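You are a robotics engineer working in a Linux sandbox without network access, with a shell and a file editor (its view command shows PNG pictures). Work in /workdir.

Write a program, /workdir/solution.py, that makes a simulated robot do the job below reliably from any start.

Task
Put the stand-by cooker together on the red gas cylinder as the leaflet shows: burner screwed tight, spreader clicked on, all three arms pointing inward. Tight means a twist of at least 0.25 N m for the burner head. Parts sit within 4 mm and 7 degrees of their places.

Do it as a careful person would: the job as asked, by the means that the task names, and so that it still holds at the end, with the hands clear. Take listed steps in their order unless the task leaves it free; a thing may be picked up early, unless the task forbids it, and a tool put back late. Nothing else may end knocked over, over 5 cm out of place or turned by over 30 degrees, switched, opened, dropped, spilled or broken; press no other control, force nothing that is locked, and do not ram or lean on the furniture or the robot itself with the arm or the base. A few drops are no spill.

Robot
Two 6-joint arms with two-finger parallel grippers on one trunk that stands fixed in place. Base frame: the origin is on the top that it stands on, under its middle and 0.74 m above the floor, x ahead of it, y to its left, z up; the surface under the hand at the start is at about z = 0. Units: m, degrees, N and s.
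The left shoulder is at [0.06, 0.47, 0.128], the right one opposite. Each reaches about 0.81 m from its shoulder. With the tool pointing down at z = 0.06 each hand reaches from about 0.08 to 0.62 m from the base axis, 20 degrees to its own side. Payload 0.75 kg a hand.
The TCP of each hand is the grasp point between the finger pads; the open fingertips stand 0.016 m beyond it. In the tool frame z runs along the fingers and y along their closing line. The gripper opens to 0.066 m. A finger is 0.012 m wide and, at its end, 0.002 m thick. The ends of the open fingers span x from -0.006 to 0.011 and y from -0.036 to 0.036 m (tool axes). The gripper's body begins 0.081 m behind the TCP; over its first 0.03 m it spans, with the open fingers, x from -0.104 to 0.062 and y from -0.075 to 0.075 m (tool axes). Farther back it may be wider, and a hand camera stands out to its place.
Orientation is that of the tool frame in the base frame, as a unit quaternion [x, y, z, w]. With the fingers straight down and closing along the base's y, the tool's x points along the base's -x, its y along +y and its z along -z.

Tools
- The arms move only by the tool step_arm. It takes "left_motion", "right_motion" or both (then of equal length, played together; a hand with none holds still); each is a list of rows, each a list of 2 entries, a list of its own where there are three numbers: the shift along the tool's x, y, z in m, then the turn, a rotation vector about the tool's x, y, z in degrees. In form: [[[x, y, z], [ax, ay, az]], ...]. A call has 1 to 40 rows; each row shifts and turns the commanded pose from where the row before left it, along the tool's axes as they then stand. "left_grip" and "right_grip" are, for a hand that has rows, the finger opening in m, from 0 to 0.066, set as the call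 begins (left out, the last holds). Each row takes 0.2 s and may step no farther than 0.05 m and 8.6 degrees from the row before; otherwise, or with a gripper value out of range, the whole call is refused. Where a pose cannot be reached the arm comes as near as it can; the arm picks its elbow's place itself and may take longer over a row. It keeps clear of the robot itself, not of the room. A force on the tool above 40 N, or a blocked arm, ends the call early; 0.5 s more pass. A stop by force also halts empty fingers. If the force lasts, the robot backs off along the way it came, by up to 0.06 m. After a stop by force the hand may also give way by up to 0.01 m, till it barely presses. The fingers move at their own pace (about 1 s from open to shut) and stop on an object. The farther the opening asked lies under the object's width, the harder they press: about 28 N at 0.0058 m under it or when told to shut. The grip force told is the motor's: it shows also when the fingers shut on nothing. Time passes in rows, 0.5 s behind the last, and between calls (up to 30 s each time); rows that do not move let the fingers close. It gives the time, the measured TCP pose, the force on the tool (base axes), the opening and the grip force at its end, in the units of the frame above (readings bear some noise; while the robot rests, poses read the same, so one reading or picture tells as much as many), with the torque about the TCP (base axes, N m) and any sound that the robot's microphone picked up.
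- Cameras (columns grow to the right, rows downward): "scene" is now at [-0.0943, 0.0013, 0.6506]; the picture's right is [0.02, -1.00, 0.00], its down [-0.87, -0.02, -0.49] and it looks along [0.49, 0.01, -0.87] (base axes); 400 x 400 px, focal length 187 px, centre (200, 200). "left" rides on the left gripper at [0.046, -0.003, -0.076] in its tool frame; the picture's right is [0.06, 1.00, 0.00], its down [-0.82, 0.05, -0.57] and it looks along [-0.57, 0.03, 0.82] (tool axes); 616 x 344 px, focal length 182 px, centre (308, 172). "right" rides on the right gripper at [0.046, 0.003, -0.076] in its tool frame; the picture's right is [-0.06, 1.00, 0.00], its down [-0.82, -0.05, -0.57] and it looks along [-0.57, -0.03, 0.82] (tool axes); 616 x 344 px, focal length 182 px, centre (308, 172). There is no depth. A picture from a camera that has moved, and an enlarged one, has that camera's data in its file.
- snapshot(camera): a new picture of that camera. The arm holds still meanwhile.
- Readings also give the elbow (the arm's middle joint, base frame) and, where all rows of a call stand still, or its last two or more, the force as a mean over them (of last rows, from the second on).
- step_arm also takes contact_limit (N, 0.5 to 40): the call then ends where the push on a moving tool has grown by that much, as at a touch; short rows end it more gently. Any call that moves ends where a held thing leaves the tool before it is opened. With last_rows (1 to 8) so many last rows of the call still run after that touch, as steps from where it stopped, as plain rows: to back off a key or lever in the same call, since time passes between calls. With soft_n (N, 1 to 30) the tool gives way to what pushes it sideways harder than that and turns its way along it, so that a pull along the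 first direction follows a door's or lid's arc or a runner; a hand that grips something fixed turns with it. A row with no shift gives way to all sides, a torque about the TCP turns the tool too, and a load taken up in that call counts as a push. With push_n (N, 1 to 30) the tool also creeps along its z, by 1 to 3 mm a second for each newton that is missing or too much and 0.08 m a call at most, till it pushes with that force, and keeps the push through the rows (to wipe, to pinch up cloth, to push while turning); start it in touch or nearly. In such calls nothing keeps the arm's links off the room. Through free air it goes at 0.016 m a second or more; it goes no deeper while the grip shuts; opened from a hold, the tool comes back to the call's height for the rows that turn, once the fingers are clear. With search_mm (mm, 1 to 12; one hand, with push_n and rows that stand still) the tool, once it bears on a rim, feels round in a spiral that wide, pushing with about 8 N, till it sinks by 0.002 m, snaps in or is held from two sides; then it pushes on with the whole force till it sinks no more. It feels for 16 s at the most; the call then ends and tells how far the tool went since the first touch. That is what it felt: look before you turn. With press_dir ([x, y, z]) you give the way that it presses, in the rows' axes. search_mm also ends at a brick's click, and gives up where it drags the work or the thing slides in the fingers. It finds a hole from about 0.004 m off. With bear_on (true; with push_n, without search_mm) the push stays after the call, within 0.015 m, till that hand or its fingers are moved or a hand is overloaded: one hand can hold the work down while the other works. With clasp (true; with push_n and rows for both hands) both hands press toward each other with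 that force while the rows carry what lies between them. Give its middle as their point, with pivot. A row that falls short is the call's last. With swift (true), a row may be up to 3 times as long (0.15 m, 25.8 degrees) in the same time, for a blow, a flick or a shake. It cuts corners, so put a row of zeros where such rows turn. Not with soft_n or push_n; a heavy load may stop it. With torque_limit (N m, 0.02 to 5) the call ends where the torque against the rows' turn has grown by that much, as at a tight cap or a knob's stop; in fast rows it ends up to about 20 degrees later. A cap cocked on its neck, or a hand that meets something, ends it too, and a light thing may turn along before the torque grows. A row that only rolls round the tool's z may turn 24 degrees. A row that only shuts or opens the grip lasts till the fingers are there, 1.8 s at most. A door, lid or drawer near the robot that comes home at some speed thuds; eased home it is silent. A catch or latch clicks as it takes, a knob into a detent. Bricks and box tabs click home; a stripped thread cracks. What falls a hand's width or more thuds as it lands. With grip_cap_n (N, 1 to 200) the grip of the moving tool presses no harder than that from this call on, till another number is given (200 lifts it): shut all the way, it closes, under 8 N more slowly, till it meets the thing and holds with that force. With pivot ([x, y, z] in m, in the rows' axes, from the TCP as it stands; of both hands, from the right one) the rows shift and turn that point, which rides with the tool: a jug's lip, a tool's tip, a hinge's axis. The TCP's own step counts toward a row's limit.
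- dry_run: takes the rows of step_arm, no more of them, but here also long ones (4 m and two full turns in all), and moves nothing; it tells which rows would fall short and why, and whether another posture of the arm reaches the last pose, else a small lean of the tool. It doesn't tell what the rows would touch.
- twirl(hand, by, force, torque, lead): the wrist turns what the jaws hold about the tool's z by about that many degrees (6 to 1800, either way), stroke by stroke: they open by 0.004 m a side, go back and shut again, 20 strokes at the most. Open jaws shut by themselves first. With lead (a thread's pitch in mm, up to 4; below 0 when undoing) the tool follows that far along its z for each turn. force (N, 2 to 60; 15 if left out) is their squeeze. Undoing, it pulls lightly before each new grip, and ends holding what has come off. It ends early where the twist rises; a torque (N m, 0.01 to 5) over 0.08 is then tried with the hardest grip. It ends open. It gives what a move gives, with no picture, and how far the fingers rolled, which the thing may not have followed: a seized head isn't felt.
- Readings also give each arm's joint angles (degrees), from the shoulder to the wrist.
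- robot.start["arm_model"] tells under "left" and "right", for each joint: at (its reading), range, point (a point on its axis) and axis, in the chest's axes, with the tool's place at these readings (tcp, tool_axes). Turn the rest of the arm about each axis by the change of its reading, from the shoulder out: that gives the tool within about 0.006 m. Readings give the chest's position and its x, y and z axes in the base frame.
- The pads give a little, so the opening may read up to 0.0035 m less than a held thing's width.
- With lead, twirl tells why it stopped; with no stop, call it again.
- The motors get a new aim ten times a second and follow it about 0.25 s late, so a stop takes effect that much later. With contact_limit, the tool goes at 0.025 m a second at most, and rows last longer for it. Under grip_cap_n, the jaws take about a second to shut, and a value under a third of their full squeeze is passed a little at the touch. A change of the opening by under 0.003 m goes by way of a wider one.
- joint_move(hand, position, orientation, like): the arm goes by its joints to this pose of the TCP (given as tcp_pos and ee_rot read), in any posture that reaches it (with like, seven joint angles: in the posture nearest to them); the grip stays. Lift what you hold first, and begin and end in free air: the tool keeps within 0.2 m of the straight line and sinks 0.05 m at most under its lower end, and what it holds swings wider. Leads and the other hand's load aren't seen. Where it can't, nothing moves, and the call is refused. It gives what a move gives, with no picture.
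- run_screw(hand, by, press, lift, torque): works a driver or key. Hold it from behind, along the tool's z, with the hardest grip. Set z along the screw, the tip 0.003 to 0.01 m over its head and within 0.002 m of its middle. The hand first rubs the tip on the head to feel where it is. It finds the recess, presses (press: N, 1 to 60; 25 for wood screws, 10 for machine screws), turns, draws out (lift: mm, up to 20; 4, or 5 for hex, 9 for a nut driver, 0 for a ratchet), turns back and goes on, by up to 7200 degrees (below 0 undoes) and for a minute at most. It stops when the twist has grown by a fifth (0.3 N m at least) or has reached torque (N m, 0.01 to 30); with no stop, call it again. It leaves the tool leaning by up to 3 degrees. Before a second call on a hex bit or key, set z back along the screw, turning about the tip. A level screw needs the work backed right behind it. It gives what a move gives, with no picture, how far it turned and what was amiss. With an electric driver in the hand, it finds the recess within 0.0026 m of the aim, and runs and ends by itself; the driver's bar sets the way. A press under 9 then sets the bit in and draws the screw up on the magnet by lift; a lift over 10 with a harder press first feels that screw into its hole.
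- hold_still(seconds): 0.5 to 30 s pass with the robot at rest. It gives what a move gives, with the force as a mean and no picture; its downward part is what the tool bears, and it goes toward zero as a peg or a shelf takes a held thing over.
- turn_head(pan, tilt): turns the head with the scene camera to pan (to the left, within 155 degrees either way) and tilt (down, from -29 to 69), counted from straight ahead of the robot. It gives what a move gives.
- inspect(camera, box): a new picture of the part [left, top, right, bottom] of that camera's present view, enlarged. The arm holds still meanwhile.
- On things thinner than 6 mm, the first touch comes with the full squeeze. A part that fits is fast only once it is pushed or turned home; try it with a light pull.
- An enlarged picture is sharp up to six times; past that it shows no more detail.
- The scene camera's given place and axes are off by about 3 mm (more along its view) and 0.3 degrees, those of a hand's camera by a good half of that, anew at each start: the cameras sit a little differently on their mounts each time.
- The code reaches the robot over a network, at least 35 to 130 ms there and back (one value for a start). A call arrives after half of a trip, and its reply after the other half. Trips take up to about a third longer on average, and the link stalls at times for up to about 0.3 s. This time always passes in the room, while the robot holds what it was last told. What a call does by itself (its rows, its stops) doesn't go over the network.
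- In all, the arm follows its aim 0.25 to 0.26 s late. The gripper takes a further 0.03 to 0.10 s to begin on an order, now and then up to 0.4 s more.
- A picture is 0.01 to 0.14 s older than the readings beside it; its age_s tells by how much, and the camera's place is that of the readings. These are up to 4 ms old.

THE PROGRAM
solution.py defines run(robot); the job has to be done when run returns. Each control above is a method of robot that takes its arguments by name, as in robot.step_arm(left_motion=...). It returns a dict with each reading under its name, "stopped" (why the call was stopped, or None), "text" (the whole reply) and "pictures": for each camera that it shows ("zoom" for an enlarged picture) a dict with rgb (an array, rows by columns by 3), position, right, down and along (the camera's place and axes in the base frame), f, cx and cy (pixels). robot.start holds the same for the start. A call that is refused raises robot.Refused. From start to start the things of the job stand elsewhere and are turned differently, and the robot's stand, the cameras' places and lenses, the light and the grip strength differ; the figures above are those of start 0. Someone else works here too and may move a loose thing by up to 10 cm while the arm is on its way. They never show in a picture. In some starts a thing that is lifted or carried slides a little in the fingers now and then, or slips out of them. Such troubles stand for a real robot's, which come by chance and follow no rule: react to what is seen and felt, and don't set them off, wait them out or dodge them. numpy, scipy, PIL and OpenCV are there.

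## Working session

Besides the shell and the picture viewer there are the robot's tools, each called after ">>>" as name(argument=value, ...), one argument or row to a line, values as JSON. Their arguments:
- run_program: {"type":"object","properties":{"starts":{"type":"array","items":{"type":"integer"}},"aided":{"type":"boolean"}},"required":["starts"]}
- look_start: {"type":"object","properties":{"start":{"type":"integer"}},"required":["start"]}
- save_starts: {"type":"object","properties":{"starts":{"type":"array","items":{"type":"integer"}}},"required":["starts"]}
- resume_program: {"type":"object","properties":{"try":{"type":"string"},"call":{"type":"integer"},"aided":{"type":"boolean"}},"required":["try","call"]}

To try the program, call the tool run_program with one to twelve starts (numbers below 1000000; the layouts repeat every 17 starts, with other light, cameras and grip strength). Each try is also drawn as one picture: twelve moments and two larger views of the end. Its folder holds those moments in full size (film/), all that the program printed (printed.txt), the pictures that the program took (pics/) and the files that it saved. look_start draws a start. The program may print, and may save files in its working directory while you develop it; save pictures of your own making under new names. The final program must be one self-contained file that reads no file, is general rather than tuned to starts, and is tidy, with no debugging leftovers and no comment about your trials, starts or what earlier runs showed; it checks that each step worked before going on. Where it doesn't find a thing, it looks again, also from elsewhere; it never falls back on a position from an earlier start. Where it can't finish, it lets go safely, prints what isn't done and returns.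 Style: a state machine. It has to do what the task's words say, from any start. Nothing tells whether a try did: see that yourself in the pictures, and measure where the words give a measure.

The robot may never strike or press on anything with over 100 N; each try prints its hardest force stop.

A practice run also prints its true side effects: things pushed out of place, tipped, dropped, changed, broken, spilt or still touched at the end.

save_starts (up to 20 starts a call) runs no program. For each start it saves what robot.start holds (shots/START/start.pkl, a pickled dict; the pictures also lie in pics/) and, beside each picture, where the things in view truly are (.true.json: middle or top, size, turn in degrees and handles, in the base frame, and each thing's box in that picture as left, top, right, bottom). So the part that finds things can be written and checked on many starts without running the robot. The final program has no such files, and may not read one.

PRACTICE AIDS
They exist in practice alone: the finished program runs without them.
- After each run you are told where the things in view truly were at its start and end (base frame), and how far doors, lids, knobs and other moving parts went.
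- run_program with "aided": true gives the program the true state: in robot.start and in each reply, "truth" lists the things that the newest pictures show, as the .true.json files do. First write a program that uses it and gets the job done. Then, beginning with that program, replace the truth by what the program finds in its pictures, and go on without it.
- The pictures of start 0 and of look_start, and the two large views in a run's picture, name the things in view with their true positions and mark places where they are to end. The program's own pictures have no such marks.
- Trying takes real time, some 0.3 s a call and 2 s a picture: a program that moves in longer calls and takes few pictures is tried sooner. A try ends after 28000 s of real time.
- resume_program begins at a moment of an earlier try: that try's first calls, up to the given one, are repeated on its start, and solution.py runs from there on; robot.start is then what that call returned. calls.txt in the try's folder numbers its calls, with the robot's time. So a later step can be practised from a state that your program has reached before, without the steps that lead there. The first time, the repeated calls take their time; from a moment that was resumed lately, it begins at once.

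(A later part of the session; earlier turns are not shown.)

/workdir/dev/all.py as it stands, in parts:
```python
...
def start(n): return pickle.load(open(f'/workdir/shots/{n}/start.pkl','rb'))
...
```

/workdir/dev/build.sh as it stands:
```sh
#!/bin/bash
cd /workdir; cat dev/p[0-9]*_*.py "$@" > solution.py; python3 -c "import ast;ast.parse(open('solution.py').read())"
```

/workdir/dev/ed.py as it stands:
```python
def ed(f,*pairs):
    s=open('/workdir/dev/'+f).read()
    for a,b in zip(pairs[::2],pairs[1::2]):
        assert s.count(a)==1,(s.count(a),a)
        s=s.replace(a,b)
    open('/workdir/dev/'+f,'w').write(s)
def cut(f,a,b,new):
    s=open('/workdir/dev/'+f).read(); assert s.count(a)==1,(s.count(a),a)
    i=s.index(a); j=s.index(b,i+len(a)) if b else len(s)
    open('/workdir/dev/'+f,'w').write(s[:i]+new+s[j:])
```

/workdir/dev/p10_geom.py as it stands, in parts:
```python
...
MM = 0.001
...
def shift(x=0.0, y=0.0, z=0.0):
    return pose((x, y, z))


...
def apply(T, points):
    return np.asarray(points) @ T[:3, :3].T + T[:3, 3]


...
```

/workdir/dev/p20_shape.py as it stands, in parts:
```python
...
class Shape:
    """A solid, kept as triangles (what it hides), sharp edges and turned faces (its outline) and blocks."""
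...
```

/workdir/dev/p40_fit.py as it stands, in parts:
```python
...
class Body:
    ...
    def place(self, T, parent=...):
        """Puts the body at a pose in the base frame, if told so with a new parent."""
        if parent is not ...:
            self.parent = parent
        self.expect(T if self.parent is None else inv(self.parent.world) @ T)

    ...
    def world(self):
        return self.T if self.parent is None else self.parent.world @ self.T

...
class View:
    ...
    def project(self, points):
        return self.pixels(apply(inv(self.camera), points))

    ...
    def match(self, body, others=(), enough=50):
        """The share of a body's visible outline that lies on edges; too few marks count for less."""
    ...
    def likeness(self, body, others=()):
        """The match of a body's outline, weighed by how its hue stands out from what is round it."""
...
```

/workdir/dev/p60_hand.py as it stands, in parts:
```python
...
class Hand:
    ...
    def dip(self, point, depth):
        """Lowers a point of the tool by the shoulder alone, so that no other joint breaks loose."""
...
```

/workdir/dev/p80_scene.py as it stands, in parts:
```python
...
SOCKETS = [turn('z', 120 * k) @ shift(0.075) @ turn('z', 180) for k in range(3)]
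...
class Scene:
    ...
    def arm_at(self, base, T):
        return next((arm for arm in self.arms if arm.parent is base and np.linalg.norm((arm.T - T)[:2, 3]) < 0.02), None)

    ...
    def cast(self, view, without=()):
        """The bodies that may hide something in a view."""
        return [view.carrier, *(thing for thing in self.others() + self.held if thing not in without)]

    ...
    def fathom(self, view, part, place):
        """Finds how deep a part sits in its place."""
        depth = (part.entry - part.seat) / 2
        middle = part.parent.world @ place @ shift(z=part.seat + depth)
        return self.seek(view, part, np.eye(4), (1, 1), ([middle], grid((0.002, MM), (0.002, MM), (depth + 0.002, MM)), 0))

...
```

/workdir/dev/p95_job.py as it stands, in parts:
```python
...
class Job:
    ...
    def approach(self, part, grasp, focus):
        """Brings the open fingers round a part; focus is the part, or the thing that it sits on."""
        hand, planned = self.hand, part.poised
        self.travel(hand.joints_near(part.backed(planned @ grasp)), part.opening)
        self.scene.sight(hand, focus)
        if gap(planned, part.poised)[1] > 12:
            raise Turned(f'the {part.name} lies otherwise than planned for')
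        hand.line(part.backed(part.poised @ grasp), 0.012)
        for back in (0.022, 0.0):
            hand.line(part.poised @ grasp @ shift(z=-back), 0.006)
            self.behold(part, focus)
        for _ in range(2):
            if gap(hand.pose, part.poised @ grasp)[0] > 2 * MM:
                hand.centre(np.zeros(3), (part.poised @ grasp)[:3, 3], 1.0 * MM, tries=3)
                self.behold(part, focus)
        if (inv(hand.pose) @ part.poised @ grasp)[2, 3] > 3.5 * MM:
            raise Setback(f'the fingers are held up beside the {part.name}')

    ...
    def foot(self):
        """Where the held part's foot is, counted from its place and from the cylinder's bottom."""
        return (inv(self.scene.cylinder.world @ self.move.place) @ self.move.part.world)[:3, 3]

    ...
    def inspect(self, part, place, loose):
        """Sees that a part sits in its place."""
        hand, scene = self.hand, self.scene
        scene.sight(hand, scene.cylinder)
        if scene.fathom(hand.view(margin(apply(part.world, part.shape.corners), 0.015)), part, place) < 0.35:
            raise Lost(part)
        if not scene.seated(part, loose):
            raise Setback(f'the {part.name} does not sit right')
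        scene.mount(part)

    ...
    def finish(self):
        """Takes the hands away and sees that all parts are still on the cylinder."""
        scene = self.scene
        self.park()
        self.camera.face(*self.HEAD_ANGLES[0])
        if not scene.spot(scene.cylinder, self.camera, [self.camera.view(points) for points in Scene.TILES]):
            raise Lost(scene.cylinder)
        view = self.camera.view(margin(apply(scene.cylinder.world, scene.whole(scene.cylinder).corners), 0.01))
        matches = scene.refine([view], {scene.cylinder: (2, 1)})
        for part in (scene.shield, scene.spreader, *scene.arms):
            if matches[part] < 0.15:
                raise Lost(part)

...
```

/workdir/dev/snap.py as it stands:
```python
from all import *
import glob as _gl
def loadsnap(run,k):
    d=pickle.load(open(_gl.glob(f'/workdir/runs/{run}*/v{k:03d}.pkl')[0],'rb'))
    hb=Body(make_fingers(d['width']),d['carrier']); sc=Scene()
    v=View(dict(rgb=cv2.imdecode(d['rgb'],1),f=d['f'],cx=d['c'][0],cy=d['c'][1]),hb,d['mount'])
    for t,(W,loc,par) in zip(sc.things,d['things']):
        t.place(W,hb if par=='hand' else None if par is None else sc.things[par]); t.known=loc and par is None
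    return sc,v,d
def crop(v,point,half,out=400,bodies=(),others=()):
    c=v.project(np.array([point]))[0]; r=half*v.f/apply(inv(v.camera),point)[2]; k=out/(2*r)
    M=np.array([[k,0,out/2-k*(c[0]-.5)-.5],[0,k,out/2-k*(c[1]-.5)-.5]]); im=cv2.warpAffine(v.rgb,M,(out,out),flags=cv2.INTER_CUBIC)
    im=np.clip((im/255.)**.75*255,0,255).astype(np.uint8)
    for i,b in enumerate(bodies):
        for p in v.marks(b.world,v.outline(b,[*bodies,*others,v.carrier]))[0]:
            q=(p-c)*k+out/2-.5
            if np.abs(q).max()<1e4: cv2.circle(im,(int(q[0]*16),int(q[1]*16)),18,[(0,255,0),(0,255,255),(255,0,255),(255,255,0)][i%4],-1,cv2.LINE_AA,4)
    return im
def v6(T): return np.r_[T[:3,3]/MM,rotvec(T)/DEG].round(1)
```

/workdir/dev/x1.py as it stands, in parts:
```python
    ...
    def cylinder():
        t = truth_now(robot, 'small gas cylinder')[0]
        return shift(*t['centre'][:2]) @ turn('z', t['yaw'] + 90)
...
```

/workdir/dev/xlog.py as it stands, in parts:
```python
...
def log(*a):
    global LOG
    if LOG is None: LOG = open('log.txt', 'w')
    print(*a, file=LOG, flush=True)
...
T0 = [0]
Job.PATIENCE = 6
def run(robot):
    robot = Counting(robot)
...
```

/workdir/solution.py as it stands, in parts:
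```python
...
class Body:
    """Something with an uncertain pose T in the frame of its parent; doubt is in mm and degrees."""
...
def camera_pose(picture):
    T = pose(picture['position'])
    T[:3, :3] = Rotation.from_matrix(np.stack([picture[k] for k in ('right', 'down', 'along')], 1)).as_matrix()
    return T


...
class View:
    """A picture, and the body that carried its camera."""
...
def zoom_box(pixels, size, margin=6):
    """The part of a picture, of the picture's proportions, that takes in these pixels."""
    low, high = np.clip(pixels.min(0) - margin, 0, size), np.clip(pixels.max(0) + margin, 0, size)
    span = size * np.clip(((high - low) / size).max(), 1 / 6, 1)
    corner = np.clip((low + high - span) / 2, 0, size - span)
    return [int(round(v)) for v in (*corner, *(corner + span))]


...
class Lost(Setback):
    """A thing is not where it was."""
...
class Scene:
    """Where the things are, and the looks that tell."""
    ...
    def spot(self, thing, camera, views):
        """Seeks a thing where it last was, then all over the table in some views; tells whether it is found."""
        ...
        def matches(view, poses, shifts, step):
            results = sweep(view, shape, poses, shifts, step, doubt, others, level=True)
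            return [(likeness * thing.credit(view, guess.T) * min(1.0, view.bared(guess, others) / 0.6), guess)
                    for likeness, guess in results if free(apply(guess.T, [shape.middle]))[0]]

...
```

```bash
cd /workdir/dev; python3 - <<'E'
from ed import *
ed('p95_job.py',"""        for _ in range(2):
            hand.dip(part.T[:3, 3], self.foot[2] - part.entry + 4.5 * MM)
""","""        for beyond in (4.5 * MM, 6.5 * MM):
            hand.dip(part.T[:3, 3], self.foot[2] - part.entry + beyond)
""")
E
cd ../runs; grep -E '^==|^!!|spot b|spot f|sight|recall' 037_start278/log.txt | cut -c1-150 | sed -n '3,110p' | grep -v -E 'calibrate|== choose'
```

```text
  spot flame spreader True [363.2 145.    4.    0.3   0.2  -0. ]
== pick #33 t=83 real=291 left wind shield grasp[ -55.     2.7   35.5  116.4 -116.4   20.5] place[  0.   0.   0.   0.   0. -20.]
  sight wind shield [154.  161.9   0.5   0.2   0.2  -0. ] moved [3.3 1.2 0.5] v009
== lift #41 t=112 real=317
== carry #43 t=115 real=329
  sight cylinder [292.6 -37.1  -0.5   0.1  -0.5   4. ] moved [ 0.5  1.8 -0.5] v013
== mate #48 t=134 real=369 left wind shield grasp[ -55.     2.7   35.5  116.4 -116.4   20.5] place[  0.   0.   0.   0.   0. -20.]
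== lower #62 t=151 real=392
== release #68 t=156 real=401
== check #70 t=160 real=405
  sight cylinder [294.  -37.4  -1.1  -0.2  -0.4   4.1] moved [ 0.4 -0.8 -1.2] v020
== pick #72 t=160 real=416 left burner head grasp[ -2.5   0.   51.3   0.  150.    0. ] place[  0.   0.   0.   0.   0. -70.]
  sight burner head [439.9  -9.2   2.   -0.6   2.3  -0. ] moved [0. 0. 0.] v022
!! pick Lost('the burner head is not where it was')
== recover #74 t=173 real=426
== survey #76 t=178 real=430
  recall burner head False
  spot burner head False [291.4 -39.  167.4  -0.    1.5   3.9]
  spot flame spreader True [363.  144.9   4.    0.2   0.3  -0. ]
== search #90 t=183 real=513
  spot burner head True [468.2 -96.9  63.    0.  179.9  -0.6]
== pick #93 t=214 real=537 right burner head grasp[-1.3  0.  42.2  0.  15.   0. ] placeFalse
  sight burner head [ 469.6  -95.5   65.8   -0.  -179.8    0. ] moved [1.4 1.4 2.8] v024
== lift #101 t=239 real=556
== carry #103 t=242 real=561
== lay #103 t=242 real=561
!! lay Laid('the burner head has to be taken anew')
== survey #107 t=275 real=613
  recall burner head False
  spot burner head True [135.6 133.9  12.2 -74.9  46.9  97.9]
  spot flame spreader True [363.  144.9   4.    0.4   0.3  -0. ]
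== pick #122 t=282 real=680 left burner head grasp[ -3.8   0.   50.2   0.  130.    0. ] place[  0.   0.   0.   0.   0. -20.]
  sight burner head [133.8 130.3  26.2 -84.1  57.9  84.6] moved [-1.8 -3.6 14. ] v029
!! pick Turned('the burner head lies otherwise than planned for')
== pick #125 t=324 real=693 left burner head grasp[ -4.3   0.   49.5   0.  120.    0. ] place[  0.   0.   0.   0.   0. -20.]
  sight burner head [133.9 130.6  25.9 -84.1  57.9  84.6] moved [ 0.1  0.3 -0.3] v030
== lift #133 t=339 real=708
== carry #135 t=342 real=714
  sight cylinder [291.3 -36.9  -0.6   0.3   0.2   4.1] moved [-1.1  1.8 -0.6] v034
== mate #139 t=355 real=738 left burner head grasp[ -4.3   0.   49.5   0.  120.    0. ] place[  0.   0.   0.   0.   0. -20.]
== lower #149 t=365 real=755
== release #152 t=367 real=761
== check #154 t=372 real=766
  sight cylinder [291.7 -38.5  -0.3  -0.2  -0.1   4. ] moved [ 1.1 -1.5 -0.6] v040
== screw #156 t=372 real=778
  sight cylinder [291.9 -39.    0.9   0.1   0.2   4.1] moved [ 0.2 -0.5  1.2] v042
== wind #165 t=401 real=814
== wind #173 t=430 real=848
== wind #181 t=457 real=880
== wind #189 t=484 real=916
== wind #197 t=511 real=955
== tighten #198 t=518 real=969
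  sight cylinder [293.5 -40.6   1.    0.3  -0.3   2.5] moved [ 0.8  0.3 -1. ] v049
== pick #211 t=534 real=1006 left flame spreader grasp[   8.7    0.    20.    -0.  -150.    -0. ] place[ 0.  0.  0.  0.  0. 90.]
  sight flame spreader [361.4 144.    8.7   0.6   0.3  -0. ] moved [-1.6 -0.9  4.7] v051
== lift #224 t=563 real=1034
== carry #226 t=566 real=1043
!! carry Setback('the left hand was stopped: stopped in row 39 (left hand): the held thing left the tool; the commanded pose is now the measured one')
== recover #227 t=576 real=1055
== survey #229 t=580 real=1058
  recall flame spreader False
  spot flame spreader True [507.7  65.1   4.    1.8 -28.3   0. ]
== pick #241 t=585 real=1120 left flame spreader grasp[ -5.2   0.   22.    0.  150.    0. ] place[  0.   0.   0.   0.   0. -60.]
  sight flame spreader [503.6  64.3   9.    0.3 -27.1  -0.4] moved [-4.2 -0.8  5. ] v057
== lift #249 t=613 real=1137
== carry #251 t=616 real=1146
  sight cylinder [291.7 -41.5   0.4  -0.4   0.    2.3] moved [-1.1  0.1  0.4] v061
== mate #255 t=625 real=1165 left flame spreader grasp[ -5.2   0.   22.    0.  150.    0. ] place[  0.   0.   0.   0.   0. -70.]
== click #280 t=652 real=1208
== release #281 t=656 real=1212
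== check #283 t=660 real=1216
  sight cylinder [290.6 -38.    1.2   0.7   0.4   1.8] moved [-1.5  3.3  0.3] v068
== pick #285 t=660 real=1229 right pot support arm grasp[  0.   0.  66.   0. 170.   0.] place[-37.5 -65.    0.    0.    0.   60. ]
  sight arm holder [ 361.5 -226.3    3.6    0.2   -0.3   87.6] moved [-1.7  2.5  3.6] v070
== lift #295 t=684 real=1250
== carry #301 t=698 real=1312
  sight cylinder [293.6 -40.9   1.4   0.1  -0.2   2.3] moved [ 3.1 -2.9  0.2] v076
== mate #305 t=711 real=1348 right pot support arm grasp[  0.   0.  66.   0. 170.   0.] place[-37.5 -65.    0.    0.    0.   60. ]
== lower #318 t=726 real=1372
== release #324 t=732 real=1385
== check #326 t=736 real=1388
  sight cylinder [293.4 -40.5   1.8   0.4  -0.2   2.4] moved [ 0.   0.9 -0.6] v083
== pick #328 t=736 real=1413 right pot support arm grasp[ -0.    5.2  71.3 102.8 102.8 -39.5] place[ 75.   0.   0.   0.   0. 180.]
  sight arm holder [ 363.1 -225.4    1.9    0.1   -0.7   87.6] moved [ 1.8  0.9 -1.8] v085
== lift #336 t=755 real=1428
== carry #342 t=767 real=1469
  sight cylinder [290.9 -42.7   1.5  -0.1   0.3   2.5] moved [-2.5 -2.3 -0.3] v091
== mate #346 t=780 real=1499 right pot support arm grasp[ -0.    5.2  71.3 102.8 102.8 -39.5] place[ 75.   0.   0.   0.   0. 180.]
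== lower #360 t=795 real=1524
== release #369 t=804 real=1544
== check #371 t=808 real=1549
  sight cylinder [291.4 -42.1   1.6  -0.2  -0.    2. ] moved [ 1.   1.4 -0.3] v099
== pick #373 t=808 real=1561 right pot support arm grasp[  -0.    -5.2   71.3 -102.8  102.8   39.5] place[-37.5  65.    0.    0.    0.  -60. ]
```

```bash
cd /workdir/dev; cat > t_abs.py <<'E'
import os; os.environ['OMP_NUM_THREADS']=os.environ['OPENBLAS_NUM_THREADS']='1'
from snap import *
import re, sys
from multiprocessing import Pool
cv2.setNumThreads(1)
# likeness of parts that are NOT there: next part to come, in the views of 'sight cylinder' after check
def one(a):
    run,k=a; out=[]
    sc,v,d=loadsnap(run,k)
    for part in (sc.shield,sc.head,sc.spreader):
        if part.parent is not sc.cylinder and not (part in sc.held):
            old=(part.world,part.parent); part.place(sc.cylinder.world@shift(z=part.seat),sc.cylinder)
            out.append((part.name,round(sc.fathom(v,part,np.eye(4)),2))); part.place(*old); break
    else:
        free=[T for T in SOCKETS if not sc.arm_at(sc.cylinder,T)]; loose=[a for a in sc.arms if a.parent is not sc.cylinder and a not in sc.held]
        for T in free if loose else []:
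            part=loose[0]; part.place(sc.cylinder.world@T@shift(z=part.seat),sc.cylinder)
            out.append(('arm',round(sc.fathom(v,part,T),2)))
    return run,k,out
if __name__=='__main__':
    jobs=[]
    for d in sorted(glob.glob('/workdir/runs/037_*')):
        L=open(d+'/log.txt').read().split('\n')
        for i,l in enumerate(L):
            if l.startswith('== check'):
                for m in L[i:i+8]:
                    if 'sight cyl' in m: jobs.append((d.split('/')[-1],int(m.split()[-1][1:]))); break
    R={}
    for run,k,out in Pool(2).imap(one,jobs):
        for n,l in out: R.setdefault(n,[]).append(float(l))
    for n,v in R.items(): print(n,sorted(v)[::-1])
E
python3 t_abs.py; cd ../runs; grep -h -B1 'recall' 03[57]*/log.txt | grep -v '^--' | cut -c1-60 | paste - - | sort | awk '{print $2,$(NF-1),$NF}' | tr '\n' ';'; echo; grep -h '  fathom' 037*/log.txt | awk '{print $2}' | sort | tr '\n' ' '
```

```text
burner head [0.28, 0.2, 0.2, 0.19, 0.18, 0.16, 0.14, 0.13, 0.13, 0.12, 0.12, 0.11]
flame spreader [0.31, 0.17, 0.12, 0.1, 0.09, 0.05, 0.04, 0.03, 0.03, 0.03, 0.02, 0.01]
arm [0.55, 0.51, 0.46, 0.41, 0.4, 0.38, 0.38, 0.37, 0.35, 0.35, 0.34, 0.29, 0.29, 0.27, 0.22, 0.21, 0.2, 0.17, 0.17, 0.17, 0.15, 0.14, 0.14, 0.13, 0.13, 0.12, 0.1, 0.1, 0.09, 0.08, 0.08, 0.08, 0.06, 0.06, 0.06, 0.05, 0.05, 0.05, 0.05, 0.05, 0.04, 0.04, 0.03, 0.03, 0.02, 0.01, 0.0, 0.0, 0.0, 0.0, 0.0, 0.0, 0.0, 0.0, 0.0, 0.0, 0.0, 0.0, 0.0, 0.0, 0.0, 0.0, 0.0, 0.0, 0.0, 0.0, 0.0, 0.0, 0.0, 0.0, 0.0, 0.0, 0.0, 0.0, 0.0, 0.0, 0.0, 0.0, 0.0, 0.0, 0.0, 0.0]
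0.03 shield False;0.04 shield False;0.04 shield False;0.05 shield False;0.06 shield False;0.07 spreader False;0.11 spreader False;0.11 arm False;0.2 head False;0.21 arm False;0.22 head False;0.23 head False;0.23 head False;0.23 head False;0.24 head False;0.25 head False;
0.04 0.05 0.07 0.11 0.22 0.23 0.48 0.5 0.54 0.54 0.57 0.58 0.58 0.59 0.6 0.61 0.62 0.64 0.65 0.66 0.67 0.67 0.68 0.69 0.69 0.69 0.7 0.7 0.72 0.72 0.72 0.73 0.74 0.75 0.76 0.76 0.77 0.77 0.77 0.78 0.79 0.8 0.81 0.83 0.84 0.85 0.85 0.85 0.85 0.85 0.85 0.86 0.86 0.86 0.88 0.88 0.88 0.89 0.89 0.9 0.9 0.9 0.91 0.92 0.93 0.93 0.94 0.94 0.94 0.95 0.95 0.95 0.96 0.96 0.98 0.98 0.98 0.99 0.99 0.99 1.02 1.03 1.08 1.08 1.09 1.09 1.11 1.12 1.12 1.12 1.13 1.15 1.16 1.17 1.19 
```

```bash
cd /workdir/dev; cat > t_abs2.py <<'E'
from t_abs import *
def one(a):
    run,k,kind=a
    sc,v,d=loadsnap(run,k)
    if kind=='fathom':
        ctr=lambda p: np.linalg.norm(v.project(apply(p.world,[p.shape.middle]))[0]-v.size/2)
        return run,k,kind,[(p.name,round(float(v.likeness(p,sc.cast(v,[p]))),2)) for p in [min((p for p in sc.parts if p.parent is sc.cylinder),key=ctr)]]
    v.carrier.shape=Shape()
    return run,k,kind,[(p.name,round(float(v.likeness(p,sc.cast(v,[p]))),2),round(float(v.match(p,sc.cast(v,[p]),25)),2)) for p in (sc.shield,sc.spreader,*sc.arms)]
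if __name__=='__main__':
    jobs=[]
    for d in sorted(glob.glob('/workdir/runs/037_*')):
        L=open(d+'/log.txt').read().split('\n'); run=d.split('/')[-1]
        jobs+=[(run,int(l.split()[-1][1:]),'fathom') for l in L if l.startswith('  fathom') and float(l.split()[1])>0.3]
        jobs+=[(run,int([l for l in L if l.startswith('  refine')][-1].split()[-1][1:]),'finish')]
    R={}
    for run,k,kind,out in Pool(2).imap(one,jobs):
        for n,*l in out: R.setdefault((kind,n),[]).append(tuple(l) if len(l)>1 else l[0])
    for n,v in R.items(): print(n,sorted(v))
E
python3 t_abs2.py
```

```text
('fathom', 'wind shield') [0.79, 0.81, 0.83, 0.87, 0.87, 0.89, 0.89, 0.9, 0.9, 0.91, 0.92, 0.94, 0.95]
('fathom', 'burner head') [0.38, 0.4, 0.44, 0.55, 0.6, 0.6, 0.6, 0.61, 0.66, 0.67, 0.67, 0.68, 0.68, 0.69, 0.7, 0.7, 0.7, 0.7, 0.7, 0.71, 0.72, 0.72, 0.74, 0.76, 0.77, 0.78, 0.81, 0.85]
('fathom', 'pot support arm') [0.73, 0.78, 0.79, 0.79, 0.8, 0.8, 0.84, 0.88, 0.88, 0.88, 0.88, 0.88, 0.89, 0.89, 0.89, 0.9, 0.9, 0.93, 0.93, 0.93, 0.94, 0.94, 0.94, 0.95, 0.95, 0.95, 0.96, 0.97, 0.97, 0.97, 0.97, 0.97, 0.98, 0.98, 0.99, 0.99, 0.99, 1.0, 1.02, 1.03, 1.12]
('finish', 'wind shield') [(0.75, 0.65), (0.81, 0.68), (0.81, 0.71), (0.82, 0.68), (0.82, 0.69), (0.83, 0.72), (0.84, 0.71), (0.85, 0.73), (0.87, 0.73), (0.87, 0.76), (0.88, 0.73), (0.88, 0.77)]
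('finish', 'flame spreader') [(0.86, 0.72), (0.87, 0.72), (0.89, 0.74), (0.9, 0.75), (0.9, 0.75), (0.91, 0.76), (0.92, 0.77), (0.93, 0.77), (0.93, 0.77), (0.94, 0.78), (0.95, 0.79), (0.97, 0.81)]
('finish', 'pot support arm') [(0.7, 0.6), (0.74, 0.66), (0.77, 0.65), (0.82, 0.73), (0.83, 0.72), (0.85, 0.71), (0.85, 0.74), (0.86, 0.72), (0.89, 0.76), (0.89, 0.76), (0.9, 0.76), (0.9, 0.76), (0.91, 0.77), (0.91, 0.78), (0.91, 0.79), (0.91, 0.79), (0.91, 0.81), (0.92, 0.77), (0.93, 0.79), (0.94, 0.79), (0.94, 0.79), (0.95, 0.79), (0.95, 0.8), (0.96, 0.81), (0.97, 0.82), (0.97, 0.85), (0.98, 0.83), (0.98, 0.83), (0.99, 0.83), (1.0, 0.83), (1.0, 0.84), (1.02, 0.86), (1.03, 0.87), (1.03, 0.9), (1.05, 0.88), (1.06, 0.89)]
('fathom', 'flame spreader') [1.08, 1.09, 1.09, 1.09, 1.11, 1.12, 1.13]
```

```bash
cd /workdir/dev; python3 - <<'E'
from ed import *
ed('p95_job.py',"""part, place) < 0.35:
            raise Lost(part)""","""part, place) < 0.9 * part.sure:
            raise Lost(part)""","""            if matches[part] < 0.15:""","""            if matches[part] < 0.4:""")
ed('xlog.py',"Job.PATIENCE = 6\n","")
E
./build.sh dev/xlog.py && cd .. && python3 -m pyflakes solution.py 2>/dev/null | head; mkdir -p dev/old/r038; cp dev/p[0-9]*.py dev/old/r038; cd dev; cat tp.sh; timeout 500 python3 - <<'E'
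from all import *
import time
# smoke test of spot with the start picture
st=start(3); p=st['pictures']['scene']
class Cam:
    body=Body(Shape(),np.eye(4))
    whole=View(p,body,camera_pose(p))
    def view(self,pts):
        b=zoom_box(self.whole.project(pts),self.whole.size); k=400/(b[2]-b[0])
        im=cv2.resize(p['rgb'][b[1]:b[3],b[0]:b[2]],(400,400),interpolation=cv2.INTER_CUBIC)
        return View(dict(rgb=im,f=p['f']*k,cx=(p['cx']-b[0])*k,cy=(p['cy']-b[1])*k),self.body,camera_pose(p))
sc=Scene(); c=Cam(); tiles=[c.view(x) for x in Scene.TILES]
for t in (sc.cylinder,sc.head):
    t0=time.time(); print(t.name,sc.spot(t,c,tiles),t.T[:3,3],time.time()-t0)
E
```

```text
python3 t_plan.py 0 1 2 3 4 5 6 7 8 > /tmp/a.txt 2>&1 & python3 t_plan.py 9 10 11 12 13 14 15 16 > /tmp/b.txt 2>&1; wait; cat /tmp/a.txt /tmp/b.txt | grep -v 'leaflet True'
cylinder False [0. 0. 0.] 12.632497549057007
burner head False [0. 0. 0.] 36.8230926990509
```

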